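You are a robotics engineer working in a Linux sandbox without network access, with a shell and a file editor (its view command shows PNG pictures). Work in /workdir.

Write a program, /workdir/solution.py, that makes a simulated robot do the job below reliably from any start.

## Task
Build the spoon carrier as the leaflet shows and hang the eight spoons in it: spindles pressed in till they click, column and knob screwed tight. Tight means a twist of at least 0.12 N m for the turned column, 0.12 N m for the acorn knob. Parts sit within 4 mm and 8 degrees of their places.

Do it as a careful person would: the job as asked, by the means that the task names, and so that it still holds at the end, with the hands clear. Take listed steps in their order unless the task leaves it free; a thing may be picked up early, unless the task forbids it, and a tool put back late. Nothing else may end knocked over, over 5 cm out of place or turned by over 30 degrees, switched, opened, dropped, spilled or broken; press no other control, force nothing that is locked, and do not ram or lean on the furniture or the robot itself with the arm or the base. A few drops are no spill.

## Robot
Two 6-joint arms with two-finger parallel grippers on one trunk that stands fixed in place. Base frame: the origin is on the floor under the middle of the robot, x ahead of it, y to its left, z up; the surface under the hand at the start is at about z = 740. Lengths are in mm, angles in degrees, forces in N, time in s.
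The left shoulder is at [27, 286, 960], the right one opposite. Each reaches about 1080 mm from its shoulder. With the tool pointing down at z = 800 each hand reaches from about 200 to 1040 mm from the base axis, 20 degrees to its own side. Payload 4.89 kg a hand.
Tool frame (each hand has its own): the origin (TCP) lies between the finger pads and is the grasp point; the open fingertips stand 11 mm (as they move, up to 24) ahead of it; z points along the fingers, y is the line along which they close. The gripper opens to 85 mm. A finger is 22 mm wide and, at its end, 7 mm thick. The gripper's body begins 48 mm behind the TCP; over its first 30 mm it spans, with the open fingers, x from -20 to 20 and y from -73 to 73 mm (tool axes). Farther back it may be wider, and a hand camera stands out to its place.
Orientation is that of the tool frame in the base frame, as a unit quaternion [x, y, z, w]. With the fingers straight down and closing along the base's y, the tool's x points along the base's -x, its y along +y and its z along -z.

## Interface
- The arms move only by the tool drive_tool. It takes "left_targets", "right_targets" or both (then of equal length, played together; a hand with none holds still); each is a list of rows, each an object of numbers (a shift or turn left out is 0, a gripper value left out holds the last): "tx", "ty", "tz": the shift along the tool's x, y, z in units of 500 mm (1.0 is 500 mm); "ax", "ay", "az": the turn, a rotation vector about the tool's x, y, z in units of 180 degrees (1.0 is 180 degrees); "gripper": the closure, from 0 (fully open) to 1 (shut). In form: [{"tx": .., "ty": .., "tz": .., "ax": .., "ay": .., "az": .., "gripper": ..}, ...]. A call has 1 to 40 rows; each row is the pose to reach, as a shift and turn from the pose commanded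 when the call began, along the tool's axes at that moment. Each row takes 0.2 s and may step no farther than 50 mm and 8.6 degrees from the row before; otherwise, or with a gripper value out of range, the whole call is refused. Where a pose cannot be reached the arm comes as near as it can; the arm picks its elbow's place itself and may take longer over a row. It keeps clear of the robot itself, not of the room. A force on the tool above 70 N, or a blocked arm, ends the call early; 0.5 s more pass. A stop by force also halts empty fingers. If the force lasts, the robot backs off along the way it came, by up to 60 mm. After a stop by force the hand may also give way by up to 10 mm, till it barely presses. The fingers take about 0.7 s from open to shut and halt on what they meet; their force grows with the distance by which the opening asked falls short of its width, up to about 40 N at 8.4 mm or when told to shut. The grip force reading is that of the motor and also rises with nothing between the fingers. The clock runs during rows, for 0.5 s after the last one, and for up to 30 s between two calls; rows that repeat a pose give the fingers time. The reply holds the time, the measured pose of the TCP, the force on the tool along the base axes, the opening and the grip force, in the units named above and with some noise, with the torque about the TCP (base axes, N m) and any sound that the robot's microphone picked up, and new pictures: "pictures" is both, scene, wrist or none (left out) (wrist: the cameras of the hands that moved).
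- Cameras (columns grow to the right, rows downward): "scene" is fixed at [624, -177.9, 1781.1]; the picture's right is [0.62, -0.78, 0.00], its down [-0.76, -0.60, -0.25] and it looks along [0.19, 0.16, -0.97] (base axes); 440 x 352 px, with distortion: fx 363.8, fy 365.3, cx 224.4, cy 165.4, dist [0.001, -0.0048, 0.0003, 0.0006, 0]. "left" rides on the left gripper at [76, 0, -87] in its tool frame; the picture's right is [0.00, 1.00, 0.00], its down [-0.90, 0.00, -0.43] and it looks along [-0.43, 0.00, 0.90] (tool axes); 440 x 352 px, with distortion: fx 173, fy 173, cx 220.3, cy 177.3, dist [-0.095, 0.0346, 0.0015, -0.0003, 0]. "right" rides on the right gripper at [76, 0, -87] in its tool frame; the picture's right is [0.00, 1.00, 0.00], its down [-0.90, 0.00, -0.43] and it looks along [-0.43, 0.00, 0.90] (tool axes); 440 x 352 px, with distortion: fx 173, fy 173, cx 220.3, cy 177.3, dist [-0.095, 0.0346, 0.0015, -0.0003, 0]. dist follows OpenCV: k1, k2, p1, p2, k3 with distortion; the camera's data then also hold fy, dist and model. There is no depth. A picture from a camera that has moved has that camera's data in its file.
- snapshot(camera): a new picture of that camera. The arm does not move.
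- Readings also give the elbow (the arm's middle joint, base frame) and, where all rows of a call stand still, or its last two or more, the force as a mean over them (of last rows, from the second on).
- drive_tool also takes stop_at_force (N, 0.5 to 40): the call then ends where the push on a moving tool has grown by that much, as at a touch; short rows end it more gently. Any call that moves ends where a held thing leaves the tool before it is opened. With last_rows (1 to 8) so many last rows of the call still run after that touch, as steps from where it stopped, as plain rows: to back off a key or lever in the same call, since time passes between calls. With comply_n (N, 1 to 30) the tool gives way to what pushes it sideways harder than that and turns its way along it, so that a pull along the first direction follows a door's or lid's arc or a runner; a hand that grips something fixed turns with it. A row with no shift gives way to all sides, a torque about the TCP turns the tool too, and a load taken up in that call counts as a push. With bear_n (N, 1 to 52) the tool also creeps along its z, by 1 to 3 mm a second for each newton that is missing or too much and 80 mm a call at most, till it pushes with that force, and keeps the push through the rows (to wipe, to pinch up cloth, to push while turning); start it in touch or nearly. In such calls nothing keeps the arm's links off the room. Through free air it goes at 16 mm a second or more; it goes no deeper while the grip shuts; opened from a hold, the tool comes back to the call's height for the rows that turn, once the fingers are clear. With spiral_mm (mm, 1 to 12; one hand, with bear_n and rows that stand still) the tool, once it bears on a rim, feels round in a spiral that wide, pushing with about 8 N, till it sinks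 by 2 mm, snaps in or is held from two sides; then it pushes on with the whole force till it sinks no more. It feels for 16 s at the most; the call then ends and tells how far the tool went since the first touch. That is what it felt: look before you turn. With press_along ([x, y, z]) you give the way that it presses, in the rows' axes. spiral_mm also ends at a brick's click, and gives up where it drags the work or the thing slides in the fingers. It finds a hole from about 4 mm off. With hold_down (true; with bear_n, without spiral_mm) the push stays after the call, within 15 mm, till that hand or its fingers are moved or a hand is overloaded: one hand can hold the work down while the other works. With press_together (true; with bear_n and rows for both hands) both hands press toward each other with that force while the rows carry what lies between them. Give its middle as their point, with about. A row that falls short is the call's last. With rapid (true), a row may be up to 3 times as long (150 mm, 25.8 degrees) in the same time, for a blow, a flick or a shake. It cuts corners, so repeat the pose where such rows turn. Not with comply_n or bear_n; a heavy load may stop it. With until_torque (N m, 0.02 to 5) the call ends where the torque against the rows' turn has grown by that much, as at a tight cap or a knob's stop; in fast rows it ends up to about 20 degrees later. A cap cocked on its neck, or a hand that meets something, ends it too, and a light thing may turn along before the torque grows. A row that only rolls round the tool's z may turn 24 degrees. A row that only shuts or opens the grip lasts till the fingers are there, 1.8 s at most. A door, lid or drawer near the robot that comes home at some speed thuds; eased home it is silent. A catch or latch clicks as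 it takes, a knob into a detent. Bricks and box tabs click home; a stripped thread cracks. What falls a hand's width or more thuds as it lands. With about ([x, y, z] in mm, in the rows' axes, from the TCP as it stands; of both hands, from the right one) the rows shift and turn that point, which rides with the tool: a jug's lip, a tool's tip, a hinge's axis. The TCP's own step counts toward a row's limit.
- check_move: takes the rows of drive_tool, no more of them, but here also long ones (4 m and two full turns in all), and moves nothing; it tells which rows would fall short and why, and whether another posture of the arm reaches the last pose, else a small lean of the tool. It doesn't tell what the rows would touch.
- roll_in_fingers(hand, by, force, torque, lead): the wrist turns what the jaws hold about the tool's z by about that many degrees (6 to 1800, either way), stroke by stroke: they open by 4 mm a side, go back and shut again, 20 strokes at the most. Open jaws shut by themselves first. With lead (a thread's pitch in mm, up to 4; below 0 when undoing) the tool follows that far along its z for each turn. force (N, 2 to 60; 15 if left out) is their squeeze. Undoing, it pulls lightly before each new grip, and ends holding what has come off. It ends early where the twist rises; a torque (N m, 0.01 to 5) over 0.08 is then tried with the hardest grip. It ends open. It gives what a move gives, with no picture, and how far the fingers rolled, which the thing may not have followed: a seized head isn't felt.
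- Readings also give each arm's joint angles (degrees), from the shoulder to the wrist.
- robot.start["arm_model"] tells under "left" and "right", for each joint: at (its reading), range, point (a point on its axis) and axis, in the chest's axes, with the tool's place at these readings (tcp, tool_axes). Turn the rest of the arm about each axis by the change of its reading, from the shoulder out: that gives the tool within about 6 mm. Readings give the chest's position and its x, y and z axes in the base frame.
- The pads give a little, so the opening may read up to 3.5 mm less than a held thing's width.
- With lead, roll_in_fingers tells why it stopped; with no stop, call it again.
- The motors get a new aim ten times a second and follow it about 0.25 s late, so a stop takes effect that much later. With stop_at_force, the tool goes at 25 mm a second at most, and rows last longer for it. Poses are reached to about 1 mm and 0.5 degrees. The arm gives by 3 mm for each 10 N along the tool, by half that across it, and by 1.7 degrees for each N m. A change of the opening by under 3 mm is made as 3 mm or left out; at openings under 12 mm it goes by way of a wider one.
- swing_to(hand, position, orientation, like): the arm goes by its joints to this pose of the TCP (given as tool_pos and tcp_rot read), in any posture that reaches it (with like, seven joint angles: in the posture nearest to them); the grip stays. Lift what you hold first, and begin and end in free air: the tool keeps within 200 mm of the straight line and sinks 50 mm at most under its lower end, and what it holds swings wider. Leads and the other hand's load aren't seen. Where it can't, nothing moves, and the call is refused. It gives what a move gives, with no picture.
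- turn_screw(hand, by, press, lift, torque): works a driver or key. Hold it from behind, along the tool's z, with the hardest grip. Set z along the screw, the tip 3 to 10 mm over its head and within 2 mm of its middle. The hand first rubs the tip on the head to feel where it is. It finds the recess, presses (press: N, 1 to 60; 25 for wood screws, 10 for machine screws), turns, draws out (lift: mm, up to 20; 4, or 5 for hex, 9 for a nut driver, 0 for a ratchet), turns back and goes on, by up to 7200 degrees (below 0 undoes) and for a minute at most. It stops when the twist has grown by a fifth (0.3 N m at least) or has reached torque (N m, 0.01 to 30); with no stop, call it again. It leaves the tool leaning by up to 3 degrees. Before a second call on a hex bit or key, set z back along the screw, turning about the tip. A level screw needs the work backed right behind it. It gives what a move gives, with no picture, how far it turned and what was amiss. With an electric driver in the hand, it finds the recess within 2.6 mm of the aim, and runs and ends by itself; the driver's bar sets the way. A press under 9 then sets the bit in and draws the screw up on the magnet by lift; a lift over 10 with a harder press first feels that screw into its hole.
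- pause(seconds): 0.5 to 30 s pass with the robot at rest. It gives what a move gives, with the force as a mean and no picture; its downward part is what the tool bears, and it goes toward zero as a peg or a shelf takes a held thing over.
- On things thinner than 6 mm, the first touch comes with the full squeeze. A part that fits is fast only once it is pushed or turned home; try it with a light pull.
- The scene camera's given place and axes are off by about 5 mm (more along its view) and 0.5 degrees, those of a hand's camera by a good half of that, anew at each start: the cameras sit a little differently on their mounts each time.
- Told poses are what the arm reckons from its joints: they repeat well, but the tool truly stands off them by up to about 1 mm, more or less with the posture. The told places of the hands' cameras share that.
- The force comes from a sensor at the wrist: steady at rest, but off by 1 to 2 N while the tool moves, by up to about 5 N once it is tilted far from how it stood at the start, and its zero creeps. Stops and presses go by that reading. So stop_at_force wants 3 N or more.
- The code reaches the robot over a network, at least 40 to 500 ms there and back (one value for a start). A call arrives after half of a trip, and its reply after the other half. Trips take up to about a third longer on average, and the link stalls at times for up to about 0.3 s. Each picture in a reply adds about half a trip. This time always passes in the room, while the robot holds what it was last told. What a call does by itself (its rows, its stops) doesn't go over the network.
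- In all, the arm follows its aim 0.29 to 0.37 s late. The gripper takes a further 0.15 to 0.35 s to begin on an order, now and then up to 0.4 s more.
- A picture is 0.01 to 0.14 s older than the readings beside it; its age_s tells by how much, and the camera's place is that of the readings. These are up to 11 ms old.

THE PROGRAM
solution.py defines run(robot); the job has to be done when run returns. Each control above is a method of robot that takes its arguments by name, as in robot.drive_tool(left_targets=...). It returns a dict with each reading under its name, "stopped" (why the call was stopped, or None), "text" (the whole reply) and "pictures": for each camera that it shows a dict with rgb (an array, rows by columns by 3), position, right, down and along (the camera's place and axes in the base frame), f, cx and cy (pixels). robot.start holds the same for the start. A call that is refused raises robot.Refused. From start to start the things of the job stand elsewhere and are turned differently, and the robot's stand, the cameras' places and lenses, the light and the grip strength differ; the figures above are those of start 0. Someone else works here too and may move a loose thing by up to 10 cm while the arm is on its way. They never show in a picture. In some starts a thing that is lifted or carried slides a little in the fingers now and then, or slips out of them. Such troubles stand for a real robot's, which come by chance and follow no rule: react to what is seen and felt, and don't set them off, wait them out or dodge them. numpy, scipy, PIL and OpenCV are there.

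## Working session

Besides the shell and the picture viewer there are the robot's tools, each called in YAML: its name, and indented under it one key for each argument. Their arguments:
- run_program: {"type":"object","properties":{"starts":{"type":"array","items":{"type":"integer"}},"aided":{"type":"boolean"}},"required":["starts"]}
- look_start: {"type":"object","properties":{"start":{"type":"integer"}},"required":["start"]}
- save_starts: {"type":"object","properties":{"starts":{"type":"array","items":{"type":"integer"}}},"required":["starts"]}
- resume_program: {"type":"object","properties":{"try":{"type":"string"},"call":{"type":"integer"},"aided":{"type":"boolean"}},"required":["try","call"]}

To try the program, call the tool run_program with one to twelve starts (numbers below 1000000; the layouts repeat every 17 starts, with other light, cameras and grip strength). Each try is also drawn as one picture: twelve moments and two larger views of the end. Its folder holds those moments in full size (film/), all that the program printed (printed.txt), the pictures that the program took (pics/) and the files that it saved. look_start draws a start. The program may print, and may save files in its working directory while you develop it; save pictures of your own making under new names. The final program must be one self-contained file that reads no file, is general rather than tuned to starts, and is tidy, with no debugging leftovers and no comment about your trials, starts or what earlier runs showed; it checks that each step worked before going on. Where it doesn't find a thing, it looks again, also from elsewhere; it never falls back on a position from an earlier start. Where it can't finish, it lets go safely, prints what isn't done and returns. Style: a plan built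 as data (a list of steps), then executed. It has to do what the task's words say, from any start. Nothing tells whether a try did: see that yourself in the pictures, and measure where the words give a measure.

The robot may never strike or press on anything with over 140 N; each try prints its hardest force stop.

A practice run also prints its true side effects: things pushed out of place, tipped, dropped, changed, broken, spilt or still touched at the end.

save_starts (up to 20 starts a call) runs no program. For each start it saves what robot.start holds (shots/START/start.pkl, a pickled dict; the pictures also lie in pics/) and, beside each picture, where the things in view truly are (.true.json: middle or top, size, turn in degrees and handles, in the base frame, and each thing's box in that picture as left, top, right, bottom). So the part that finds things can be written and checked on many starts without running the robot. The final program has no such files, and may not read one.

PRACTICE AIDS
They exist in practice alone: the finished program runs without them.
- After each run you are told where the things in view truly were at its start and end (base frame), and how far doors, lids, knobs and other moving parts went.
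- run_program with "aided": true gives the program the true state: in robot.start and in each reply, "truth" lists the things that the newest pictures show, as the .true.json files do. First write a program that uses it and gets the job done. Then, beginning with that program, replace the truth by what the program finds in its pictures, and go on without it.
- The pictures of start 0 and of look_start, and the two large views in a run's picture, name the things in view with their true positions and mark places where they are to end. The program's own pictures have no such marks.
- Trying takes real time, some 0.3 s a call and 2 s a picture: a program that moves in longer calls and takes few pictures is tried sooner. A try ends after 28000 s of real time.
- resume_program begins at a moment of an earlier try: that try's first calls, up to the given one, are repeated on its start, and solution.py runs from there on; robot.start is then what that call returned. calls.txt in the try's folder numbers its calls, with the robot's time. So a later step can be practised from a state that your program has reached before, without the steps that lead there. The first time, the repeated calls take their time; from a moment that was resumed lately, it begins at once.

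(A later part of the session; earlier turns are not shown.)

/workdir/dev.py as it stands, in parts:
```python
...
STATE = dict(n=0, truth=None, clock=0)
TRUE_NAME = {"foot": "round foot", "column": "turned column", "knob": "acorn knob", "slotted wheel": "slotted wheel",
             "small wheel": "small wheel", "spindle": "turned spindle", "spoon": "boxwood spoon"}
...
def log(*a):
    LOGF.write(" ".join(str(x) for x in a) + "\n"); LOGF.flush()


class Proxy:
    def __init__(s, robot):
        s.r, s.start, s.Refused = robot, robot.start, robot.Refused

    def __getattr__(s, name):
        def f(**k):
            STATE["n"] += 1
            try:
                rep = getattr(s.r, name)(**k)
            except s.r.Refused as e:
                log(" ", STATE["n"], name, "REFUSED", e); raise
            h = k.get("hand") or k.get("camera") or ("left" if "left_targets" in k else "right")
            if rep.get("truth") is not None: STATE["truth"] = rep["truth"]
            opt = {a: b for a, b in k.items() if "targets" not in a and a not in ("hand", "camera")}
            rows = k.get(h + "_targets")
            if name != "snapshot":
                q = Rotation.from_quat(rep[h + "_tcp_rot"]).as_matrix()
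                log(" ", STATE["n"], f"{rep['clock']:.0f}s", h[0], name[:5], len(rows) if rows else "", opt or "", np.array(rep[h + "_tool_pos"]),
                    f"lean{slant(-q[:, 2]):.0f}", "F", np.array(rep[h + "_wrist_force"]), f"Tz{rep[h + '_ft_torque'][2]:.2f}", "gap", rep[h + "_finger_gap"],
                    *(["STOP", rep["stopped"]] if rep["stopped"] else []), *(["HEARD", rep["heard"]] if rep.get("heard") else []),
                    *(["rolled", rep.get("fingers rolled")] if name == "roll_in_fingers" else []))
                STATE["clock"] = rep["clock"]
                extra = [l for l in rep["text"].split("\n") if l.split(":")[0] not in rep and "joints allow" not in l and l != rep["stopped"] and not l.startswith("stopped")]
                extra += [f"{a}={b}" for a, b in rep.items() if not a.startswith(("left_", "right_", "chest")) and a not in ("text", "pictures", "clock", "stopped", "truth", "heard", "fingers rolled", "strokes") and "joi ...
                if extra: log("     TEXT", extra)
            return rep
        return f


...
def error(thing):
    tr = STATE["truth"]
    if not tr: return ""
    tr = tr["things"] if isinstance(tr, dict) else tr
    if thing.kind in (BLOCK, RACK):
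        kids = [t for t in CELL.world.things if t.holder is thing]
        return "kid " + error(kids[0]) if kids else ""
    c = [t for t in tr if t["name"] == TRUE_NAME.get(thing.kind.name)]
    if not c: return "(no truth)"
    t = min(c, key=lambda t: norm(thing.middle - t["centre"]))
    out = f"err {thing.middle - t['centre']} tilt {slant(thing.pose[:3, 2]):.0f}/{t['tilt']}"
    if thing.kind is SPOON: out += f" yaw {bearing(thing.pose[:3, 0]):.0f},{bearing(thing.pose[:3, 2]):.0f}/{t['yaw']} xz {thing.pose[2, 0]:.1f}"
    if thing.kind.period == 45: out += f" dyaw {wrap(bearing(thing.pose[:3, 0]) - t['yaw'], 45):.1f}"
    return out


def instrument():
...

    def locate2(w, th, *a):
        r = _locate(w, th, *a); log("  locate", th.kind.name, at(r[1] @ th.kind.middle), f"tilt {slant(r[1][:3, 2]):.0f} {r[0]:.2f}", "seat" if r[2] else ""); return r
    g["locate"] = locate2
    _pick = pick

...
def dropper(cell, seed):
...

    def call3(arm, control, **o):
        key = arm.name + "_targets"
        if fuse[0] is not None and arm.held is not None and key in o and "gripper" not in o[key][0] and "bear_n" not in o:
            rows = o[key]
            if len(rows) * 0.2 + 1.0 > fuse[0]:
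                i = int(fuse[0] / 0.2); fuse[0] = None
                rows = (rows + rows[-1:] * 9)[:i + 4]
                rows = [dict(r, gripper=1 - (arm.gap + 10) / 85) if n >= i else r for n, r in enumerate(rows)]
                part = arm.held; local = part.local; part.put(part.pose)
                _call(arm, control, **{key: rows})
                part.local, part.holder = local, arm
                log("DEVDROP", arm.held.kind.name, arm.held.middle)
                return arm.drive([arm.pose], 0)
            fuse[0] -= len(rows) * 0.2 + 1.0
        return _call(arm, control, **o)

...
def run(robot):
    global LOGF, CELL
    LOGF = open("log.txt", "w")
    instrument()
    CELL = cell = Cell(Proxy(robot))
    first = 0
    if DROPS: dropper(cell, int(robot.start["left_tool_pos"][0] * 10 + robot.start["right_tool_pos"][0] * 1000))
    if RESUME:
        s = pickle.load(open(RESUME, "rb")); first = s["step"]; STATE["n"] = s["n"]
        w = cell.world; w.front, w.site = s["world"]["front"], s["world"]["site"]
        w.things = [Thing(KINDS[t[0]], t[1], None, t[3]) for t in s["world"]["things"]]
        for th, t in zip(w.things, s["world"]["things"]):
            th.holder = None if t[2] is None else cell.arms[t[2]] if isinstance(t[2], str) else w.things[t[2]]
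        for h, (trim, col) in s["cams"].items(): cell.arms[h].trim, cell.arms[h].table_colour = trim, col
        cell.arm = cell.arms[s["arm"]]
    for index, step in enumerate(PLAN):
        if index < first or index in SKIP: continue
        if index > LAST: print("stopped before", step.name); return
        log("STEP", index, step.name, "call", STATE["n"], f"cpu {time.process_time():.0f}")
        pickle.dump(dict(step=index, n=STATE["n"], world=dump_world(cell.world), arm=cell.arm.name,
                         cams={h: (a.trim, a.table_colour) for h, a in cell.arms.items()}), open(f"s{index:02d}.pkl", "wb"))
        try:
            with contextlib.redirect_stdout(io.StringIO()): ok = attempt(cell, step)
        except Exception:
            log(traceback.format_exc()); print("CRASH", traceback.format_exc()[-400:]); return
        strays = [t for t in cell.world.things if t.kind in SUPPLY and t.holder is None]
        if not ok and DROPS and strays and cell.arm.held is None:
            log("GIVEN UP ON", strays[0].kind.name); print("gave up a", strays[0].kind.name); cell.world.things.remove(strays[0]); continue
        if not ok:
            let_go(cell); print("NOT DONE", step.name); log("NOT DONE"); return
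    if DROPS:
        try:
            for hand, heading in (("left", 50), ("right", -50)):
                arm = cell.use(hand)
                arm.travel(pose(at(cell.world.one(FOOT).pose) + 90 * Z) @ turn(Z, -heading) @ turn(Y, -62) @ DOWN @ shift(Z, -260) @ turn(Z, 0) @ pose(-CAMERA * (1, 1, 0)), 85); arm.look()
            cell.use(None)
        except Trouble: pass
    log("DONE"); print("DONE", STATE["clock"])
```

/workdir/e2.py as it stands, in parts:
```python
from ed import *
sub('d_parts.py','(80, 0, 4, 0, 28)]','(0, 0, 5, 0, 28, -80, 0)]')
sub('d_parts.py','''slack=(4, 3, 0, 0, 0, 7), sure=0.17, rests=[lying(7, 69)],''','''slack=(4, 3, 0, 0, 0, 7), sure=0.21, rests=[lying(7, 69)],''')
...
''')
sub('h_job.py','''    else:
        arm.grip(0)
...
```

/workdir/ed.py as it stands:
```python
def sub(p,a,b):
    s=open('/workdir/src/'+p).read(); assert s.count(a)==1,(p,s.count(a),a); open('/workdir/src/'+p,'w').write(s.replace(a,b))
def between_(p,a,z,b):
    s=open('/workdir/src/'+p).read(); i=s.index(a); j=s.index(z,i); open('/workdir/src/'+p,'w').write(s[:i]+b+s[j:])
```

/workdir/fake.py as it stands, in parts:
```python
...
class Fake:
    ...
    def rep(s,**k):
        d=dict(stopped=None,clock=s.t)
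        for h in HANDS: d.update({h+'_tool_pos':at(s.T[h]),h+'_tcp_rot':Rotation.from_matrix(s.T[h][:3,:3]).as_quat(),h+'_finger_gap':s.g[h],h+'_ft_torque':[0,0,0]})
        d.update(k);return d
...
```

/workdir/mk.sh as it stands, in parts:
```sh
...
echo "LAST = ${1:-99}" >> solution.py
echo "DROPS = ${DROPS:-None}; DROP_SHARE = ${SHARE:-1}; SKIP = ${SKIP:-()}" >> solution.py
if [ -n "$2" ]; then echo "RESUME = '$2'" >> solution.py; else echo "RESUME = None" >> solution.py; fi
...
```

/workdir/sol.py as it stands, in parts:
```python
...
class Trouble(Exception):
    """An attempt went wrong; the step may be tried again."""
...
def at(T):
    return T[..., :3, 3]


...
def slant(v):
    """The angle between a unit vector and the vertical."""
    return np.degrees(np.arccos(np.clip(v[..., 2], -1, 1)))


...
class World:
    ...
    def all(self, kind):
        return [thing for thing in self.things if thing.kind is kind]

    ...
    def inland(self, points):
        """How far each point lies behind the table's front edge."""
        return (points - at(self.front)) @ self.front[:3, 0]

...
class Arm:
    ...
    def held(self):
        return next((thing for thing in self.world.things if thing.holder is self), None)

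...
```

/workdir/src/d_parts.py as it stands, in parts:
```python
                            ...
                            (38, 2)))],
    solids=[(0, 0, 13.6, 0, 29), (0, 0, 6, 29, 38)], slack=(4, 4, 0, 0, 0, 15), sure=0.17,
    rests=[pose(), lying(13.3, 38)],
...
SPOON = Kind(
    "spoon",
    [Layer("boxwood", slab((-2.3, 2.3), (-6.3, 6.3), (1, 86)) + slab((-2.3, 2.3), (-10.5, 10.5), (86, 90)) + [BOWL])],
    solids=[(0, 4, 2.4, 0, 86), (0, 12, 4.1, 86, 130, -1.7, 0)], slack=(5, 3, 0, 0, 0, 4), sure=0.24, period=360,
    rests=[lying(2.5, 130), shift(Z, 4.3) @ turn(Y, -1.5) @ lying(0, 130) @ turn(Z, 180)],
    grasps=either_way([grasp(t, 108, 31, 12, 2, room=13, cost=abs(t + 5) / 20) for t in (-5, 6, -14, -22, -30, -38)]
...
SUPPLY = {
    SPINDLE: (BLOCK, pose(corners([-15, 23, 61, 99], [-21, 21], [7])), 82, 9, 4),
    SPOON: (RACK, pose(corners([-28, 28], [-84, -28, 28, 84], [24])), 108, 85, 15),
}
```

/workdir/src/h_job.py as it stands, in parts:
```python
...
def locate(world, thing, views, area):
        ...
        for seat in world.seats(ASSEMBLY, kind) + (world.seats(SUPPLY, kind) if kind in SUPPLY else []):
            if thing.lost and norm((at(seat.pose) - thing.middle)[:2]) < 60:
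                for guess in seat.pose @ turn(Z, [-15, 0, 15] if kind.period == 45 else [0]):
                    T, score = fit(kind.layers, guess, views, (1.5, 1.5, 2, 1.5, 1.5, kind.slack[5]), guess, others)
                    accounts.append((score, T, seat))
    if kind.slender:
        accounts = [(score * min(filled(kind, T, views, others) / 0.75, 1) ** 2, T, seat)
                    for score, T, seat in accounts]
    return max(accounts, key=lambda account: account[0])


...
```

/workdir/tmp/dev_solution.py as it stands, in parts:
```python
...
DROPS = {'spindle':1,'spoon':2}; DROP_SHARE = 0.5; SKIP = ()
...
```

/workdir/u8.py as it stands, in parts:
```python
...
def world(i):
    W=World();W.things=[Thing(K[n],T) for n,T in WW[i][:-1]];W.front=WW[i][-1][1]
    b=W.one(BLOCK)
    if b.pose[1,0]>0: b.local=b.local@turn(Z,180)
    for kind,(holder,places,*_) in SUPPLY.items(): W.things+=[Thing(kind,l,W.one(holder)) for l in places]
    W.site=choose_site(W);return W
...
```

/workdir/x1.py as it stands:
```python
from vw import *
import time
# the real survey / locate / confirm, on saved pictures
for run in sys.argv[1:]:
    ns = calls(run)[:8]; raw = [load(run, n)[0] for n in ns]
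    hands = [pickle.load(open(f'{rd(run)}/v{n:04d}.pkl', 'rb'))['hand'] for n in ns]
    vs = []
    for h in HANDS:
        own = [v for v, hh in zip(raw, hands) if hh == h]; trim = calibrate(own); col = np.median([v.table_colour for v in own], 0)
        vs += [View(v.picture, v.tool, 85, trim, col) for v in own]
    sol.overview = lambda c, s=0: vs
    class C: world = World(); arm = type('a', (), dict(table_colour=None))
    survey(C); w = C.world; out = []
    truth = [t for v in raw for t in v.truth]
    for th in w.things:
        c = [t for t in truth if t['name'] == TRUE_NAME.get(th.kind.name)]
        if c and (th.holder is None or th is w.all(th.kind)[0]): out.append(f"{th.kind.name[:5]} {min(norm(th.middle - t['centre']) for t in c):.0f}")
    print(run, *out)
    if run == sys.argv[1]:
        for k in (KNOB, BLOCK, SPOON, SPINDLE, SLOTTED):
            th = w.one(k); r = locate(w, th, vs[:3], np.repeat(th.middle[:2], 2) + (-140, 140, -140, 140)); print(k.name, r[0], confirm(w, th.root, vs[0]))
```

View /workdir/tmp/m.png

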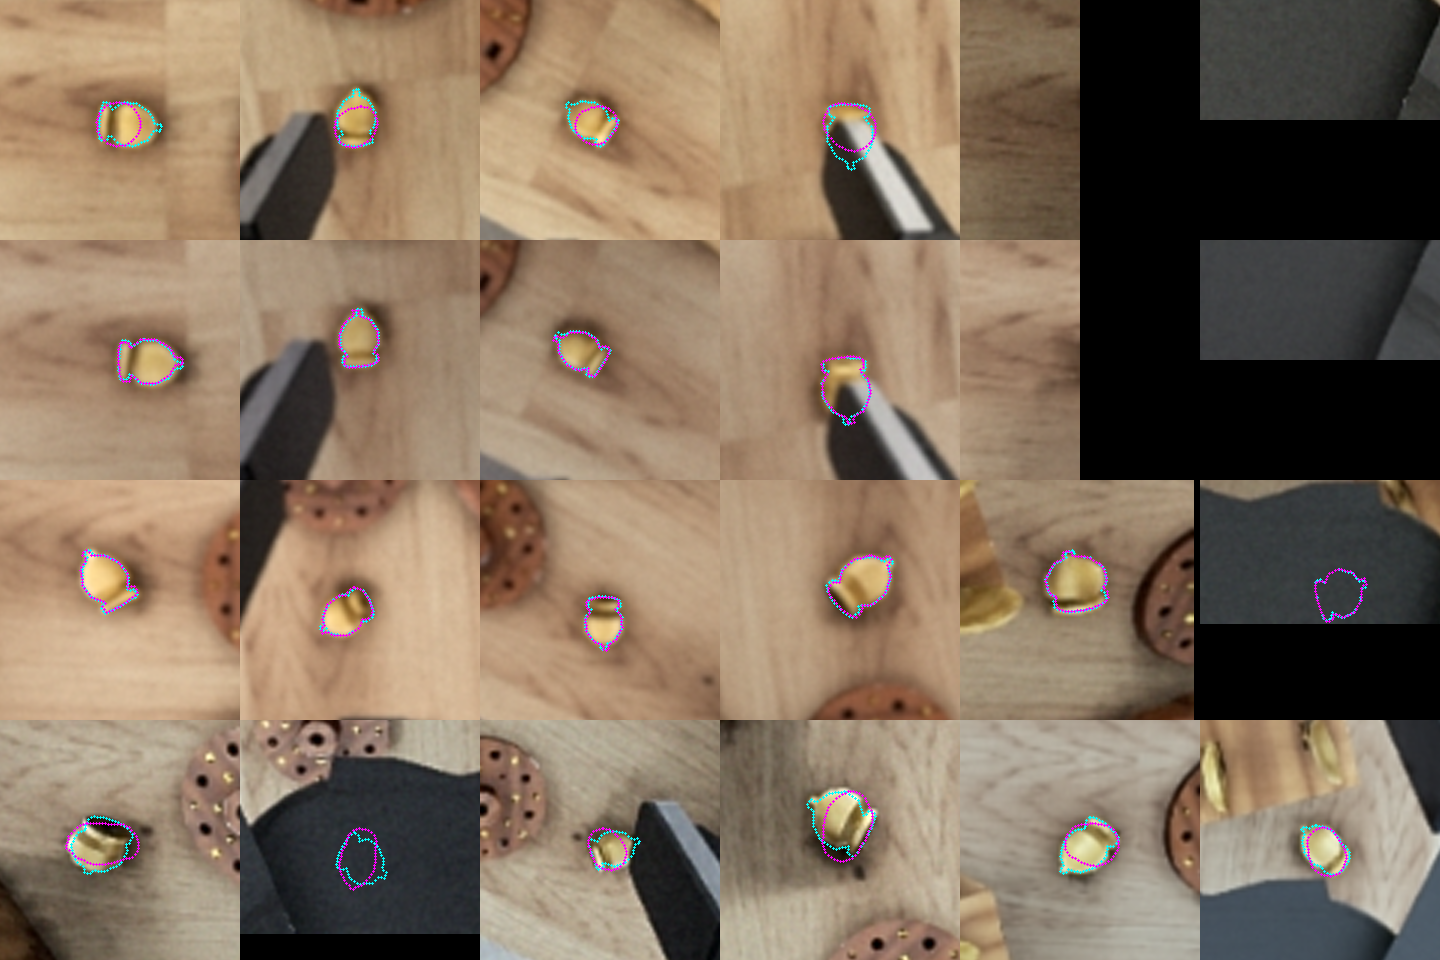

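```bash
cd /workdir && export OMP_NUM_THREADS=1 OPENBLAS_NUM_THREADS=1; cat > e3.py <<'EOF'
from ed import *
sub('d_parts.py','slack=(4, 4, 0, 0, 0, 15), sure=0.17','slack=(4, 4, 0, 0, 0, 15), sure=0.22')
sub('h_job.py','''    return max(accounts, key=lambda account: account[0])
''','''    return max(((score * (world.inland(at(T @ kind.middle)) > 4), T, seat) for score, T, seat in accounts),
               key=lambda account: account[0])
''')
s=open('dev.py').read()
s=s.replace('''                STATE["clock"] = rep["clock"]
''','''                STATE["clock"] = rep["clock"]
                if rep["clock"] > CAP: raise Capped()
''').replace('''class Proxy:''','''class Capped(Exception): pass


class Proxy:''').replace('''        except Exception:
            log(traceback''','''        except Capped:
            log("CAPPED"); print("capped in", step.name); return
        except Exception:
            log(traceback''').replace('''        except Trouble: pass
    log("DONE")''','''        except (Trouble, Capped): pass
    log("DONE")''').replace('''    first = 0
''','''    first = 0
    if DROPS: globals()["ATTEMPTS"] = 5
''').replace('''        if thing.kind is SPOON: out''','''XX''')
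s=s.replace('''def locate2(w, th, *a):
        r = _locate(w, th, *a); log("  locate", th.kind.name, at(r[1] @ th.kind.middle), f"tilt {slant(r[1][:3, 2]):.0f} {r[0]:.2f}", "seat" if r[2] else "")''','''def locate2(w, th, *a):
        r = _locate(w, th, *a); log("  locate", th.kind.name, at(r[1] @ th.kind.middle), f"tilt {slant(r[1][:3, 2]):.0f} {r[0]:.2f}", "seat" if r[2] else "")
        if th.kind is SPOON and th.holder is None: log("    facing", "down" if r[1][2, 0] > .5 else "up" if r[1][2, 0] < -.5 else "side")
        pass''')
s=s.replace('''                log("DEVDROP", arm.held.kind.name, arm.held.middle)
''','''                log("DEVDROP", arm.held.kind.name, arm.held.middle)
''').replace('''    def call3(arm, control, **o):''','''    _find = find

    def find3(cell, thing, *a):
        tr = [t for t in STATE["seen"].values() if t["name"] == TRUE_NAME.get(thing.kind.name) and t["centre"][2] < 600]
        if thing.lost and len(tr) > 8 - len(cell.world.all(thing.kind)) and thing.kind in SUPPLY: raise Trouble("dev: on the floor")
        return _find(cell, thing, *a)

    def call3(arm, control, **o):''') if 0 else s
open('dev.py','w').write(s)
s=open('mk.sh').read().replace('SKIP = ${SKIP:-()}','SKIP = ${SKIP:-()}; CAP = ${CAP:-99999}');open('mk.sh','w').write(s)
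EOF
PYTHONPATH=. python e3.py; DROPS="{'spoon':5}" SKIP="(2,5,6,7,8,9,10,11,12,13,14)" CAP=2000 sh mk.sh; python sigcheck.py | grep -v " top$"; python x1.py 028_start68 & python fake.py 0 9; wait; grep -h "^DONE\|^STEP 23\|^STEP 15\|^STEP 5 " -A1 runs/029_start68/log.txt | cut -c1-100
```

```text
028_start68 slott 1 small 0 foot 0 colum 2 knob 1 spind 1 spoon 1
knob 0.32993289884531274 True
spindle block 0.5576052358985837 True
spoon 0.05134915300626052 True
spindle 0.446113979053708 True
slotted wheel 0.6023860077063242 True
0 OK [692. -16.] 1113s 68pics cpu58 sma>:l0/0/0 foo>:l4/0/0 kno>:r8/2/0 col>:l101/5/4 col:l5/0/0 slo:l0/0/0 spi:l1/0/0 spi:l0/0/0 spi:l0/0/0 spi:l0/0/0 spi:l0/0/0 spi:l1/0/0 spi:l1/0/0 spi:l3/1/2 sma:l0/0/0 kno:r0/0/0 spo:r0/3/1 spo:r0/3/2 spo:r3/3/2 spo:r4/3/2 spo:r3/0/1 spo:r8/2/2 spo:r8/2/2 spo:r3/0/1
9 OK [684.  88.] 1148s 69pics cpu77 col>:l4/0/0 foo>:l4/1/0 kno>:r12/3/1 kno>:r5/1/0 col:r4/0/0 slo:l0/0/0 spi:l0/0/0 spi:l0/0/0 spi:l0/0/0 spi:l0/0/0 spi:l0/0/0 spi:l1/0/0 spi:l1/0/0 spi:l3/1/2 sma:l3/1/1 kno:l0/0/0 spo:r0/3/1 spo:r0/3/1 spo:r3/0/1 spo:r8/2/2 spo:l3/0/2 spo:r9/1/1 spo:r9/1/1 spo:l3/1/2
STEP 5 press in spindle 1 call 172 cpu 51
  173 540s l drive 11  [923.7 352.3 864.7] lean14 F [ 0.9  0.1 -0.1] Tz-0.04 gap 85.3
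--
STEP 15 hang spoon 1 call 525 cpu 92
  526 1391s l drive 18  [ 428.3  519.  1060.7] lean0 F [0.4 0.5 0.2] Tz-0.01 gap 43.2
--
STEP 23 take the hands away call 728 cpu 156
  729 1883s r drive 14  [ 430.3 -519.8 1061.5] lean0 F [ 0.3  0.  -0.4] Tz-0.01 gap 44.5
DONE
```

```bash
cd /workdir && export OMP_NUM_THREADS=1 OPENBLAS_NUM_THREADS=1; mkdir -p tmp/old && cat src_old3/[a-z]_*.py > tmp/old/sol.py && cp fake.py tmp/old/ && mkdir -p tmp/old/tmp && cp tmp/worlds.pkl tmp/old/tmp/ && mkdir -p tmp/new/tmp && cp sol.py fake.py tmp/new/ && cp tmp/worlds.pkl tmp/new/tmp/ && (cd tmp/new && nohup sh -c 'python fake.py $(seq 0 16) > ../fake_new.txt 2>&1; cd ../old; python fake.py $(seq 0 16) > ../fake_old.txt 2>&1' >/dev/null 2>&1 &) ; echo started
```

```text
started
```

run_program:
  starts: [95,96,97,98,99,100,101,102,103,104,105,106]
  aided: true

```text
start 95: the program ran to its end; ended at 1496 s after 541 calls; force stops 0; side effects: none; picture: runs/033_start95/film.png
truly, at the start (base frame, mm): round foot middle [984.0, 77.0, 766.0], turned 92.0 degrees; slotted wheel middle [706.0, 317.0, 751.0], turned -34.0 degrees; small wheel middle [772.0, 79.0, 751.0], turned 94.0 degrees; boxwood spoon middle [860.0, -134.0, 829.0], turned -113.0 degrees; boxwood spoon middle [838.0, -186.0, 829.0], turned -113.0 degrees; boxwood spoon middle [816.0, -237.0, 829.0], turned -113.0 degrees; boxwood spoon middle [794.0, -289.0, 829.0], turned -113.0 degrees; boxwood spoon middle [912.0, -156.0, 829.0], turned -113.0 degrees; boxwood spoon middle [890.0, -208.0, 829.0], turned -113.0 degrees; boxwood spoon middle [868.0, -259.0, 829.0], turned -113.0 degrees; boxwood spoon middle [846.0, -311.0, 829.0], turned -113.0 degrees; turned column middle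 [1016.0, 288.0, 770.0], turned -70.0 degrees; acorn knob middle [709.0, -126.0, 753.0], turned -157.0 degrees; turned spindle middle [878.0, 334.0, 781.0], turned -91.0 degrees; turned spindle middle [878.0, 296.0, 781.0], turned -91.0 degrees; turned spindle middle [877.0, 258.0, 781.0], turned -91.0 degrees
truly, at the end (base frame, mm): round foot middle [705.0, 12.0, 766.0], turned 58.0 degrees; slotted wheel middle [705.0, 12.0, 865.0], turned 0.0 degrees; small wheel middle [894.0, -425.0, 751.0], turned 45.0 degrees; boxwood spoon middle [705.0, -59.0, 844.0], turned 0.0 degrees; boxwood spoon middle [656.0, -39.0, 844.0], turned -45.0 degrees; boxwood spoon middle [635.0, 11.0, 844.0], turned -89.0 degrees; boxwood spoon middle [754.0, 61.0, 844.0], turned 135.0 degrees; boxwood spoon middle [705.0, 83.0, 844.0], turned -180.0 degrees; boxwood spoon middle [754.0, -38.0, 844.0], turned 45.0 degrees; boxwood spoon middle [776.0, 12.0, 844.0], turned 89.0 degrees; boxwood spoon middle [655.0, 61.0, 844.0], turned -135.0 degrees; turned column middle [705.0, 12.0, 865.0], turned 102.0 degrees; acorn knob middle [682.0, -65.0, 753.0], turned -76.0 degrees; turned spindle middle [878.0, 334.0, 781.0], turned -91.0 degrees; turned spindle middle [878.0, 296.0, 781.0], turned -91.0 degrees; turned spindle middle [877.0, 258.0, 781.0], turned -91.0 degrees
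DONE 1495.8

start 96: the program ran to its end; ended at 1308 s after 448 calls; force stops 0; side effects: none; picture: runs/033_start96/film.png
truly, at the start (base frame, mm): round foot middle [687.0, -292.0, 766.0], turned 144.0 degrees; slotted wheel middle [729.0, 429.0, 751.0], turned -150.0 degrees; small wheel middle [722.0, 149.0, 751.0], turned 37.0 degrees; boxwood spoon middle [841.0, -193.0, 829.0], turned -82.0 degrees; boxwood spoon middle [848.0, -248.0, 829.0], turned -82.0 degrees; boxwood spoon middle [856.0, -304.0, 829.0], turned -82.0 degrees; boxwood spoon middle [864.0, -359.0, 829.0], turned -82.0 degrees; boxwood spoon middle [896.0, -185.0, 829.0], turned -82.0 degrees; boxwood spoon middle [904.0, -241.0, 829.0], turned -82.0 degrees; boxwood spoon middle [911.0, -296.0, 829.0], turned -82.0 degrees; boxwood spoon middle [919.0, -352.0, 829.0], turned -82.0 degrees; turned column middle [965.0, 50.0, 755.0], turned 30.0 degrees; acorn knob middle [829.0, -26.0, 753.0], turned -174.0 degrees; turned spindle middle [895.0, 276.0, 781.0], turned -98.0 degrees; turned spindle middle [890.0, 238.0, 781.0], turned -98.0 degrees; turned spindle middle [885.0, 200.0, 781.0], turned -98.0 degrees
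truly, at the end (base frame, mm): round foot middle [690.0, -18.0, 766.0], turned 153.0 degrees; slotted wheel middle [690.0, -18.0, 865.0], turned -135.0 degrees; small wheel middle [722.0, 149.0, 751.0], turned 37.0 degrees; boxwood spoon middle [738.0, 32.0, 843.0], turned 135.0 degrees; boxwood spoon middle [619.0, -18.0, 843.0], turned -90.0 degrees; boxwood spoon middle [639.0, 32.0, 844.0], turned -136.0 degrees; boxwood spoon middle [689.0, -87.0, 844.0], turned 0.0 degrees; boxwood spoon middle [759.0, -18.0, 843.0], turned 90.0 degrees; boxwood spoon middle [688.0, 52.0, 843.0], turned -180.0 degrees; boxwood spoon middle [740.0, -68.0, 843.0], turned 45.0 degrees; boxwood spoon middle [640.0, -68.0, 843.0], turned -45.0 degrees; turned column middle [690.0, -18.0, 865.0], turned 143.0 degrees; acorn knob middle [829.0, -26.0, 753.0], turned -174.0 degrees; turned spindle middle [895.0, 276.0, 781.0], turned -98.0 degrees; turned spindle middle [890.0, 238.0, 781.0], turned -98.0 degrees; turned spindle middle [885.0, 200.0, 781.0], turned -98.0 degrees
DONE 1307.5

start 97: the program ran to its end; ended at 1089 s after 433 calls; force stops 0; side effects: none; picture: runs/033_start97/film.png
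truly, at the start (base frame, mm): round foot middle [886.0, 68.0, 766.0], turned -116.0 degrees; slotted wheel middle [701.0, 472.0, 751.0], turned 34.0 degrees; small wheel middle [697.0, 217.0, 751.0], turned 71.0 degrees; boxwood spoon middle [828.0, -126.0, 829.0], turned -107.0 degrees; boxwood spoon middle [812.0, -180.0, 829.0], turned -107.0 degrees; boxwood spoon middle [796.0, -233.0, 829.0], turned -107.0 degrees; boxwood spoon middle [780.0, -287.0, 829.0], turned -107.0 degrees; boxwood spoon middle [882.0, -142.0, 829.0], turned -107.0 degrees; boxwood spoon middle [865.0, -196.0, 829.0], turned -107.0 degrees; boxwood spoon middle [849.0, -249.0, 829.0], turned -107.0 degrees; boxwood spoon middle [833.0, -303.0, 829.0], turned -107.0 degrees; turned column middle [1059.0, 303.0, 755.0], turned 140.0 degrees; acorn knob middle [980.0, -101.0, 753.0], turned -42.0 degrees; turned spindle middle [884.0, 365.0, 781.0], turned -89.0 degrees; turned spindle middle [885.0, 327.0, 781.0], turned -89.0 degrees; turned spindle middle [885.0, 289.0, 781.0], turned -89.0 degrees
truly, at the end (base frame, mm): round foot middle [691.0, 24.0, 766.0], turned -117.0 degrees; slotted wheel middle [691.0, 24.0, 865.0], turned -87.0 degrees; small wheel middle [697.0, 217.0, 751.0], turned 71.0 degrees; boxwood spoon middle [694.0, -46.0, 844.0], turned 3.0 degrees; boxwood spoon middle [739.0, 75.0, 844.0], turned 139.0 degrees; boxwood spoon middle [645.0, -28.0, 844.0], turned -43.0 degrees; boxwood spoon middle [621.0, 21.0, 844.0], turned -88.0 degrees; boxwood spoon middle [762.0, 27.0, 844.0], turned 93.0 degrees; boxwood spoon middle [640.0, 71.0, 844.0], turned -132.0 degrees; boxwood spoon middle [689.0, 94.0, 844.0], turned -177.0 degrees; boxwood spoon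 middle [744.0, -24.0, 844.0], turned 47.0 degrees; turned column middle [691.0, 24.0, 865.0], turned -100.0 degrees; acorn knob middle [980.0, -101.0, 753.0], turned -42.0 degrees; turned spindle middle [884.0, 365.0, 781.0], turned -89.0 degrees; turned spindle middle [885.0, 327.0, 781.0], turned -89.0 degrees; turned spindle middle [885.0, 289.0, 781.0], turned -89.0 degrees
DONE 1089.1

start 98: the program ran to its end; ended at 1082 s after 418 calls; force stops 0; side effects: none; picture: runs/033_start98/film.png
truly, at the start (base frame, mm): round foot middle [776.0, 86.0, 766.0], turned 96.0 degrees; slotted wheel middle [703.0, 564.0, 751.0], turned 155.0 degrees; small wheel middle [751.0, 260.0, 751.0], turned 154.0 degrees; boxwood spoon middle [800.0, -111.0, 829.0], turned -72.0 degrees; boxwood spoon middle [818.0, -164.0, 829.0], turned -72.0 degrees; boxwood spoon middle [835.0, -217.0, 829.0], turned -72.0 degrees; boxwood spoon middle [853.0, -271.0, 829.0], turned -72.0 degrees; boxwood spoon middle [853.0, -93.0, 829.0], turned -72.0 degrees; boxwood spoon middle [871.0, -147.0, 829.0], turned -72.0 degrees; boxwood spoon middle [888.0, -200.0, 829.0], turned -72.0 degrees; boxwood spoon middle [906.0, -253.0, 829.0], turned -72.0 degrees; turned column middle [909.0, 482.0, 761.0], turned 30.0 degrees; acorn knob middle [925.0, 23.0, 753.0], turned -54.0 degrees; turned spindle middle [884.0, 358.0, 781.0], turned -96.0 degrees; turned spindle middle [880.0, 320.0, 781.0], turned -96.0 degrees; turned spindle middle [876.0, 282.0, 781.0], turned -96.0 degrees
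truly, at the end (base frame, mm): round foot middle [692.0, 60.0, 766.0], turned 98.0 degrees; slotted wheel middle [692.0, 60.0, 865.0], turned 46.0 degrees; small wheel middle [686.0, 321.0, 751.0], turned -178.0 degrees; boxwood spoon middle [742.0, 111.0, 844.0], turned 138.0 degrees; boxwood spoon middle [693.0, -11.0, 844.0], turned 1.0 degrees; boxwood spoon middle [623.0, 58.0, 844.0], turned -88.0 degrees; boxwood spoon middle [644.0, 9.0, 844.0], turned -45.0 degrees; boxwood spoon middle [642.0, 108.0, 844.0], turned -134.0 degrees; boxwood spoon middle [763.0, 62.0, 844.0], turned 91.0 degrees; boxwood spoon middle [743.0, 11.0, 844.0], turned 46.0 degrees; boxwood spoon middle [691.0, 129.0, 844.0], turned -179.0 degrees; turned column middle [692.0, 60.0, 865.0], turned 130.0 degrees; acorn knob middle [925.0, 23.0, 753.0], turned -54.0 degrees; turned spindle middle [884.0, 358.0, 781.0], turned -96.0 degrees; turned spindle middle [880.0, 320.0, 781.0], turned -96.0 degrees; turned spindle middle [876.0, 282.0, 781.0], turned -96.0 degrees
DONE 1082.3

start 99: the program ran to its end; ended at 894 s after 343 calls; force stops 0; side effects: sc spoon0 on the floor; picture: runs/033_start99/film.png
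truly, at the start (base frame, mm): round foot middle [998.0, -7.0, 766.0], turned -94.0 degrees; slotted wheel middle [721.0, 444.0, 751.0], turned -132.0 degrees; small wheel middle [737.0, 215.0, 751.0], turned -1.0 degrees; boxwood spoon middle [687.0, -101.0, 829.0], turned -57.0 degrees; boxwood spoon middle [717.0, -149.0, 829.0], turned -57.0 degrees; boxwood spoon middle [747.0, -196.0, 829.0], turned -57.0 degrees; boxwood spoon middle [777.0, -243.0, 829.0], turned -57.0 degrees; boxwood spoon middle [734.0, -71.0, 829.0], turned -57.0 degrees; boxwood spoon middle [764.0, -118.0, 829.0], turned -57.0 degrees; boxwood spoon middle [794.0, -166.0, 829.0], turned -57.0 degrees; boxwood spoon middle [824.0, -213.0, 829.0], turned -57.0 degrees; turned column middle [859.0, 143.0, 755.0], turned -155.0 degrees; acorn knob middle [730.0, 101.0, 753.0], turned -153.0 degrees; turned spindle middle [879.0, 341.0, 781.0], turned -89.0 degrees; turned spindle middle [879.0, 303.0, 781.0], turned -89.0 degrees; turned spindle middle [880.0, 265.0, 781.0], turned -89.0 degrees
truly, at the end (base frame, mm): round foot middle [688.0, 89.0, 766.0], turned 145.0 degrees; slotted wheel middle [688.0, 89.0, 865.0], turned -127.0 degrees; small wheel middle [737.0, 215.0, 751.0], turned -1.0 degrees; boxwood spoon middle [173.0, 1016.0, 4.0], turned -147.0 degrees; boxwood spoon middle [648.0, -151.0, 744.0], turned 119.0 degrees; boxwood spoon middle [775.0, -152.0, 829.0], turned -78.0 degrees; boxwood spoon middle [786.0, -206.0, 829.0], turned -78.0 degrees; boxwood spoon middle [807.0, -32.0, 829.0], turned -77.0 degrees; boxwood spoon middle [731.0, 145.0, 844.0], turned 143.0 degrees; boxwood spoon middle [828.0, -140.0, 829.0], turned -79.0 degrees; boxwood spoon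 middle [839.0, -195.0, 829.0], turned -79.0 degrees; turned column middle [688.0, 89.0, 865.0], turned -146.0 degrees; acorn knob middle [770.0, -350.0, 759.0], turned -60.0 degrees; turned spindle middle [879.0, 341.0, 781.0], turned -89.0 degrees; turned spindle middle [879.0, 303.0, 781.0], turned -89.0 degrees; turned spindle middle [880.0, 265.0, 781.0], turned -89.0 degrees
NOT DONE hang spoon 2

start 100: the program ran to its end; ended at 1200 s after 426 calls; force stops 0; side effects: none; picture: runs/033_start100/film.png
truly, at the start (base frame, mm): round foot middle [904.0, 106.0, 766.0], turned 3.0 degrees; slotted wheel middle [708.0, 500.0, 751.0], turned -173.0 degrees; small wheel middle [700.0, 116.0, 751.0], turned -159.0 degrees; boxwood spoon middle [880.0, -47.0, 829.0], turned -107.0 degrees; boxwood spoon middle [864.0, -101.0, 829.0], turned -107.0 degrees; boxwood spoon middle [848.0, -154.0, 829.0], turned -107.0 degrees; boxwood spoon middle [831.0, -208.0, 829.0], turned -107.0 degrees; boxwood spoon middle [934.0, -63.0, 829.0], turned -107.0 degrees; boxwood spoon middle [917.0, -117.0, 829.0], turned -107.0 degrees; boxwood spoon middle [901.0, -171.0, 829.0], turned -107.0 degrees; boxwood spoon middle [885.0, -224.0, 829.0], turned -107.0 degrees; turned column middle [706.0, 381.0, 756.0], turned -158.0 degrees; acorn knob middle [797.0, -336.0, 753.0], turned -58.0 degrees; turned spindle middle [868.0, 398.0, 781.0], turned -103.0 degrees; turned spindle middle [859.0, 361.0, 781.0], turned -103.0 degrees; turned spindle middle [851.0, 324.0, 781.0], turned -103.0 degrees
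truly, at the end (base frame, mm): round foot middle [690.0, -18.0, 766.0], turned -12.0 degrees; slotted wheel middle [689.0, -18.0, 865.0], turned -135.0 degrees; small wheel middle [700.0, 116.0, 751.0], turned -159.0 degrees; boxwood spoon middle [640.0, -66.0, 844.0], turned -45.0 degrees; boxwood spoon middle [620.0, -18.0, 844.0], turned -89.0 degrees; boxwood spoon middle [690.0, 52.0, 844.0], turned 179.0 degrees; boxwood spoon middle [690.0, -87.0, 844.0], turned 1.0 degrees; boxwood spoon middle [641.0, 32.0, 844.0], turned -134.0 degrees; boxwood spoon middle [739.0, -68.0, 844.0], turned 45.0 degrees; boxwood spoon middle [740.0, 32.0, 844.0], turned 136.0 degrees; boxwood spoon middle [760.0, -18.0, 844.0], turned 92.0 degrees; turned column middle [690.0, -18.0, 865.0], turned 171.0 degrees; acorn knob middle [797.0, -336.0, 753.0], turned -58.0 degrees; turned spindle middle [868.0, 398.0, 781.0], turned -103.0 degrees; turned spindle middle [859.0, 361.0, 781.0], turned -103.0 degrees; turned spindle middle [851.0, 324.0, 781.0], turned -103.0 degrees
DONE 1199.4

start 101: the program ran to its end; ended at 895 s after 359 calls; force stops 0; side effects: none; picture: runs/033_start101/film.png
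truly, at the start (base frame, mm): round foot middle [715.0, -196.0, 766.0], turned -84.0 degrees; slotted wheel middle [706.0, 359.0, 751.0], turned -103.0 degrees; small wheel middle [680.0, 125.0, 751.0], turned 21.0 degrees; boxwood spoon middle [828.0, -233.0, 829.0], turned -90.0 degrees; boxwood spoon middle [828.0, -289.0, 829.0], turned -90.0 degrees; boxwood spoon middle [828.0, -345.0, 829.0], turned -90.0 degrees; boxwood spoon middle [828.0, -401.0, 829.0], turned -90.0 degrees; boxwood spoon middle [884.0, -233.0, 829.0], turned -90.0 degrees; boxwood spoon middle [884.0, -289.0, 829.0], turned -90.0 degrees; boxwood spoon middle [884.0, -345.0, 829.0], turned -90.0 degrees; boxwood spoon middle [884.0, -401.0, 829.0], turned -90.0 degrees; turned column middle [855.0, 353.0, 771.0], turned 129.0 degrees; acorn knob middle [871.0, -120.0, 753.0], turned -69.0 degrees; turned spindle middle [888.0, 301.0, 781.0], turned -81.0 degrees; turned spindle middle [894.0, 264.0, 781.0], turned -81.0 degrees; turned spindle middle [900.0, 226.0, 781.0], turned -81.0 degrees
truly, at the end (base frame, mm): round foot middle [692.0, -15.0, 766.0], turned -84.0 degrees; slotted wheel middle [692.0, -15.0, 865.0], turned -45.0 degrees; small wheel middle [680.0, 125.0, 751.0], turned 21.0 degrees; boxwood spoon middle [762.0, -15.0, 844.0], turned 89.0 degrees; boxwood spoon middle [741.0, 35.0, 844.0], turned 134.0 degrees; boxwood spoon middle [642.0, -65.0, 844.0], turned -45.0 degrees; boxwood spoon middle [622.0, -16.0, 844.0], turned -91.0 degrees; boxwood spoon middle [644.0, 35.0, 844.0], turned -135.0 degrees; boxwood spoon middle [693.0, 55.0, 844.0], turned -180.0 degrees; boxwood spoon middle [743.0, -65.0, 844.0], turned 44.0 degrees; boxwood spoon middle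 [692.0, -86.0, 844.0], turned 0.0 degrees; turned column middle [692.0, -15.0, 865.0], turned 49.0 degrees; acorn knob middle [871.0, -120.0, 753.0], turned -69.0 degrees; turned spindle middle [888.0, 301.0, 781.0], turned -81.0 degrees; turned spindle middle [894.0, 264.0, 781.0], turned -81.0 degrees; turned spindle middle [900.0, 226.0, 781.0], turned -81.0 degrees
DONE 894.7

start 102: the program ran to its end; ended at 965 s after 388 calls; force stops 0; side effects: none; picture: runs/033_start102/film.png
truly, at the start (base frame, mm): round foot middle [889.0, -42.0, 766.0], turned -79.0 degrees; slotted wheel middle [749.0, 339.0, 751.0], turned -71.0 degrees; small wheel middle [715.0, 21.0, 751.0], turned -55.0 degrees; boxwood spoon middle [831.0, -181.0, 829.0], turned -101.0 degrees; boxwood spoon middle [820.0, -236.0, 829.0], turned -101.0 degrees; boxwood spoon middle [809.0, -291.0, 829.0], turned -101.0 degrees; boxwood spoon middle [798.0, -346.0, 829.0], turned -101.0 degrees; boxwood spoon middle [885.0, -192.0, 829.0], turned -101.0 degrees; boxwood spoon middle [875.0, -247.0, 829.0], turned -101.0 degrees; boxwood spoon middle [864.0, -302.0, 829.0], turned -101.0 degrees; boxwood spoon middle [853.0, -357.0, 829.0], turned -101.0 degrees; turned column middle [987.0, 207.0, 755.0], turned 155.0 degrees; acorn knob middle [976.0, -257.0, 753.0], turned -86.0 degrees; turned spindle middle [913.0, 300.0, 781.0], turned -98.0 degrees; turned spindle middle [907.0, 262.0, 781.0], turned -98.0 degrees; turned spindle middle [902.0, 224.0, 781.0], turned -98.0 degrees
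truly, at the end (base frame, mm): round foot middle [692.0, -16.0, 766.0], turned -79.0 degrees; slotted wheel middle [691.0, -16.0, 865.0], turned -48.0 degrees; small wheel middle [696.0, -300.0, 751.0], turned -90.0 degrees; boxwood spoon middle [688.0, -87.0, 843.0], turned -4.0 degrees; boxwood spoon middle [639.0, -65.0, 843.0], turned -48.0 degrees; boxwood spoon middle [621.0, -14.0, 843.0], turned -92.0 degrees; boxwood spoon middle [743.0, 29.0, 844.0], turned 132.0 degrees; boxwood spoon middle [644.0, 34.0, 843.0], turned -138.0 degrees; boxwood spoon middle [694.0, 52.0, 844.0], turned 177.0 degrees; boxwood spoon middle [738.0, -69.0, 843.0], turned 42.0 degrees; boxwood spoon middle [761.0, -21.0, 844.0], turned 89.0 degrees; turned column middle [692.0, -16.0, 865.0], turned 13.0 degrees; acorn knob middle [976.0, -257.0, 753.0], turned -86.0 degrees; turned spindle middle [913.0, 300.0, 781.0], turned -98.0 degrees; turned spindle middle [907.0, 262.0, 781.0], turned -98.0 degrees; turned spindle middle [902.0, 224.0, 781.0], turned -98.0 degrees
DONE 965.4

start 103: the program ran to its end; ended at 1015 s after 382 calls; force stops 0; side effects: none; picture: runs/033_start103/film.png
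truly, at the start (base frame, mm): round foot middle [844.0, -57.0, 766.0], turned 92.0 degrees; slotted wheel middle [726.0, 386.0, 751.0], turned 88.0 degrees; small wheel middle [694.0, 228.0, 751.0], turned -87.0 degrees; boxwood spoon middle [771.0, -227.0, 829.0], turned -89.0 degrees; boxwood spoon middle [773.0, -283.0, 829.0], turned -89.0 degrees; boxwood spoon middle [774.0, -339.0, 829.0], turned -89.0 degrees; boxwood spoon middle [776.0, -395.0, 829.0], turned -89.0 degrees; boxwood spoon middle [827.0, -226.0, 829.0], turned -89.0 degrees; boxwood spoon middle [829.0, -282.0, 829.0], turned -89.0 degrees; boxwood spoon middle [830.0, -338.0, 829.0], turned -89.0 degrees; boxwood spoon middle [832.0, -394.0, 829.0], turned -89.0 degrees; turned column middle [925.0, 119.0, 755.0], turned -171.0 degrees; acorn knob middle [976.0, -137.0, 753.0], turned 142.0 degrees; turned spindle middle [914.0, 298.0, 781.0], turned -117.0 degrees; turned spindle middle [897.0, 264.0, 781.0], turned -117.0 degrees; turned spindle middle [879.0, 230.0, 781.0], turned -117.0 degrees
truly, at the end (base frame, mm): round foot middle [693.0, -15.0, 766.0], turned 92.0 degrees; slotted wheel middle [692.0, -15.0, 865.0], turned 134.0 degrees; small wheel middle [694.0, 228.0, 751.0], turned -87.0 degrees; boxwood spoon middle [763.0, -15.0, 844.0], turned 90.0 degrees; boxwood spoon middle [741.0, 35.0, 844.0], turned 134.0 degrees; boxwood spoon middle [642.0, -63.0, 844.0], turned -45.0 degrees; boxwood spoon middle [622.0, -15.0, 844.0], turned -90.0 degrees; boxwood spoon middle [740.0, -65.0, 844.0], turned 45.0 degrees; boxwood spoon middle [692.0, 56.0, 844.0], turned 179.0 degrees; boxwood spoon middle [691.0, -85.0, 844.0], turned 0.0 degrees; boxwood spoon middle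 [643.0, 36.0, 844.0], turned -136.0 degrees; turned column middle [693.0, -15.0, 865.0], turned 53.0 degrees; acorn knob middle [976.0, -137.0, 753.0], turned 142.0 degrees; turned spindle middle [914.0, 298.0, 781.0], turned -117.0 degrees; turned spindle middle [897.0, 264.0, 781.0], turned -117.0 degrees; turned spindle middle [879.0, 230.0, 781.0], turned -117.0 degrees
DONE 1014.7

start 104: the program ran to its end; ended at 1053 s after 430 calls; force stops 0; side effects: none; picture: runs/033_start104/film.png
truly, at the start (base frame, mm): round foot middle [712.0, -194.0, 766.0], turned -174.0 degrees; slotted wheel middle [718.0, 458.0, 751.0], turned -168.0 degrees; small wheel middle [860.0, 64.0, 751.0], turned -31.0 degrees; boxwood spoon middle [843.0, -113.0, 829.0], turned -71.0 degrees; boxwood spoon middle [861.0, -166.0, 829.0], turned -71.0 degrees; boxwood spoon middle [879.0, -219.0, 829.0], turned -71.0 degrees; boxwood spoon middle [897.0, -272.0, 829.0], turned -71.0 degrees; boxwood spoon middle [896.0, -95.0, 829.0], turned -71.0 degrees; boxwood spoon middle [914.0, -148.0, 829.0], turned -71.0 degrees; boxwood spoon middle [932.0, -201.0, 829.0], turned -71.0 degrees; boxwood spoon middle [950.0, -254.0, 829.0], turned -71.0 degrees; turned column middle [643.0, 275.0, 755.0], turned 71.0 degrees; acorn knob middle [737.0, 163.0, 753.0], turned 75.0 degrees; turned spindle middle [862.0, 377.0, 781.0], turned -93.0 degrees; turned spindle middle [860.0, 339.0, 781.0], turned -93.0 degrees; turned spindle middle [858.0, 301.0, 781.0], turned -93.0 degrees
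truly, at the end (base frame, mm): round foot middle [689.0, 23.0, 766.0], turned -162.0 degrees; slotted wheel middle [689.0, 23.0, 865.0], turned 94.0 degrees; small wheel middle [860.0, 64.0, 751.0], turned -31.0 degrees; boxwood spoon middle [734.0, 76.0, 844.0], turned 138.0 degrees; boxwood spoon middle [619.0, 18.0, 844.0], turned -85.0 degrees; boxwood spoon middle [636.0, 70.0, 844.0], turned -131.0 degrees; boxwood spoon middle [741.0, -24.0, 844.0], turned 48.0 degrees; boxwood spoon middle [642.0, -30.0, 844.0], turned -42.0 degrees; boxwood spoon middle [759.0, 28.0, 844.0], turned 94.0 degrees; boxwood spoon middle [685.0, 93.0, 844.0], turned -176.0 degrees; boxwood spoon middle [693.0, -47.0, 844.0], turned 4.0 degrees; turned column middle [689.0, 23.0, 865.0], turned 158.0 degrees; acorn knob middle [737.0, 163.0, 753.0], turned 75.0 degrees; turned spindle middle [862.0, 377.0, 781.0], turned -93.0 degrees; turned spindle middle [860.0, 339.0, 781.0], turned -93.0 degrees; turned spindle middle [858.0, 301.0, 781.0], turned -93.0 degrees
DONE 1053.3

start 105: the program ran to its end; ended at 1133 s after 454 calls; force stops 0; side effects: none; picture: runs/033_start105/film.png
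truly, at the start (base frame, mm): round foot middle [899.0, -79.0, 766.0], turned -172.0 degrees; slotted wheel middle [720.0, 287.0, 751.0], turned 171.0 degrees; small wheel middle [704.0, 13.0, 751.0], turned -11.0 degrees; boxwood spoon middle [907.0, -222.0, 829.0], turned -101.0 degrees; boxwood spoon middle [896.0, -277.0, 829.0], turned -101.0 degrees; boxwood spoon middle [885.0, -332.0, 829.0], turned -101.0 degrees; boxwood spoon middle [874.0, -387.0, 829.0], turned -101.0 degrees; boxwood spoon middle [962.0, -233.0, 829.0], turned -101.0 degrees; boxwood spoon middle [951.0, -288.0, 829.0], turned -101.0 degrees; boxwood spoon middle [940.0, -343.0, 829.0], turned -101.0 degrees; boxwood spoon middle [928.0, -398.0, 829.0], turned -101.0 degrees; turned column middle [1019.0, 22.0, 755.0], turned -76.0 degrees; acorn knob middle [706.0, -172.0, 753.0], turned -148.0 degrees; turned spindle middle [859.0, 233.0, 781.0], turned -92.0 degrees; turned spindle middle [858.0, 195.0, 781.0], turned -92.0 degrees; turned spindle middle [856.0, 157.0, 781.0], turned -92.0 degrees
truly, at the end (base frame, mm): round foot middle [694.0, -17.0, 766.0], turned -171.0 degrees; slotted wheel middle [694.0, -16.0, 865.0], turned -136.0 degrees; small wheel middle [770.0, -275.0, 751.0], turned -45.0 degrees; boxwood spoon middle [625.0, -14.0, 843.0], turned -92.0 degrees; boxwood spoon middle [643.0, -64.0, 843.0], turned -47.0 degrees; boxwood spoon middle [693.0, -86.0, 843.0], turned -1.0 degrees; boxwood spoon middle [745.0, 32.0, 844.0], turned 134.0 degrees; boxwood spoon middle [742.0, -67.0, 843.0], turned 45.0 degrees; boxwood spoon middle [695.0, 54.0, 843.0], turned 179.0 degrees; boxwood spoon middle [1036.0, -184.0, 744.0], turned -13.0 degrees; boxwood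 spoon middle [646.0, 34.0, 843.0], turned -136.0 degrees; turned column middle [694.0, -17.0, 865.0], turned 117.0 degrees; acorn knob middle [706.0, -172.0, 753.0], turned -148.0 degrees; turned spindle middle [859.0, 233.0, 781.0], turned -92.0 degrees; turned spindle middle [858.0, 195.0, 781.0], turned -92.0 degrees; turned spindle middle [856.0, 157.0, 781.0], turned -92.0 degrees
gave up a spoon
DONE 1132.6

start 106: the program ran to its end; ended at 1047 s after 402 calls; force stops 0; side effects: none; picture: runs/033_start106/film.png
truly, at the start (base frame, mm): round foot middle [697.0, -8.0, 766.0], turned -163.0 degrees; slotted wheel middle [724.0, 386.0, 751.0], turned -108.0 degrees; small wheel middle [674.0, 215.0, 751.0], turned -1.0 degrees; boxwood spoon middle [881.0, 4.0, 829.0], turned -102.0 degrees; boxwood spoon middle [869.0, -51.0, 829.0], turned -102.0 degrees; boxwood spoon middle [857.0, -106.0, 829.0], turned -102.0 degrees; boxwood spoon middle [845.0, -160.0, 829.0], turned -102.0 degrees; boxwood spoon middle [936.0, -8.0, 829.0], turned -102.0 degrees; boxwood spoon middle [924.0, -63.0, 829.0], turned -102.0 degrees; boxwood spoon middle [912.0, -118.0, 829.0], turned -102.0 degrees; boxwood spoon middle [899.0, -172.0, 829.0], turned -102.0 degrees; turned column middle [775.0, 176.0, 755.0], turned 37.0 degrees; acorn knob middle [748.0, -257.0, 753.0], turned 16.0 degrees; turned spindle middle [919.0, 351.0, 781.0], turned -97.0 degrees; turned spindle middle [914.0, 313.0, 781.0], turned -97.0 degrees; turned spindle middle [909.0, 276.0, 781.0], turned -97.0 degrees
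truly, at the end (base frame, mm): round foot middle [699.0, -10.0, 766.0], turned -163.0 degrees; slotted wheel middle [699.0, -11.0, 865.0], turned -93.0 degrees; small wheel middle [674.0, 215.0, 751.0], turned -1.0 degrees; boxwood spoon middle [703.0, 58.0, 844.0], turned 177.0 degrees; boxwood spoon middle [652.0, 41.0, 844.0], turned -138.0 degrees; boxwood spoon middle [769.0, -14.0, 844.0], turned 89.0 degrees; boxwood spoon middle [752.0, 37.0, 844.0], turned 132.0 degrees; boxwood spoon middle [696.0, -81.0, 844.0], turned -3.0 degrees; boxwood spoon middle [629.0, -8.0, 844.0], turned -93.0 degrees; boxwood spoon middle [746.0, -63.0, 844.0], turned 42.0 degrees; boxwood spoon middle [648.0, -58.0, 844.0], turned -47.0 degrees; turned column middle [699.0, -10.0, 865.0], turned 158.0 degrees; acorn knob middle [748.0, -257.0, 753.0], turned 16.0 degrees; turned spindle middle [919.0, 351.0, 781.0], turned -97.0 degrees; turned spindle middle [914.0, 313.0, 781.0], turned -97.0 degrees; turned spindle middle [909.0, 276.0, 781.0], turned -97.0 degrees
DONE 1046.8
```

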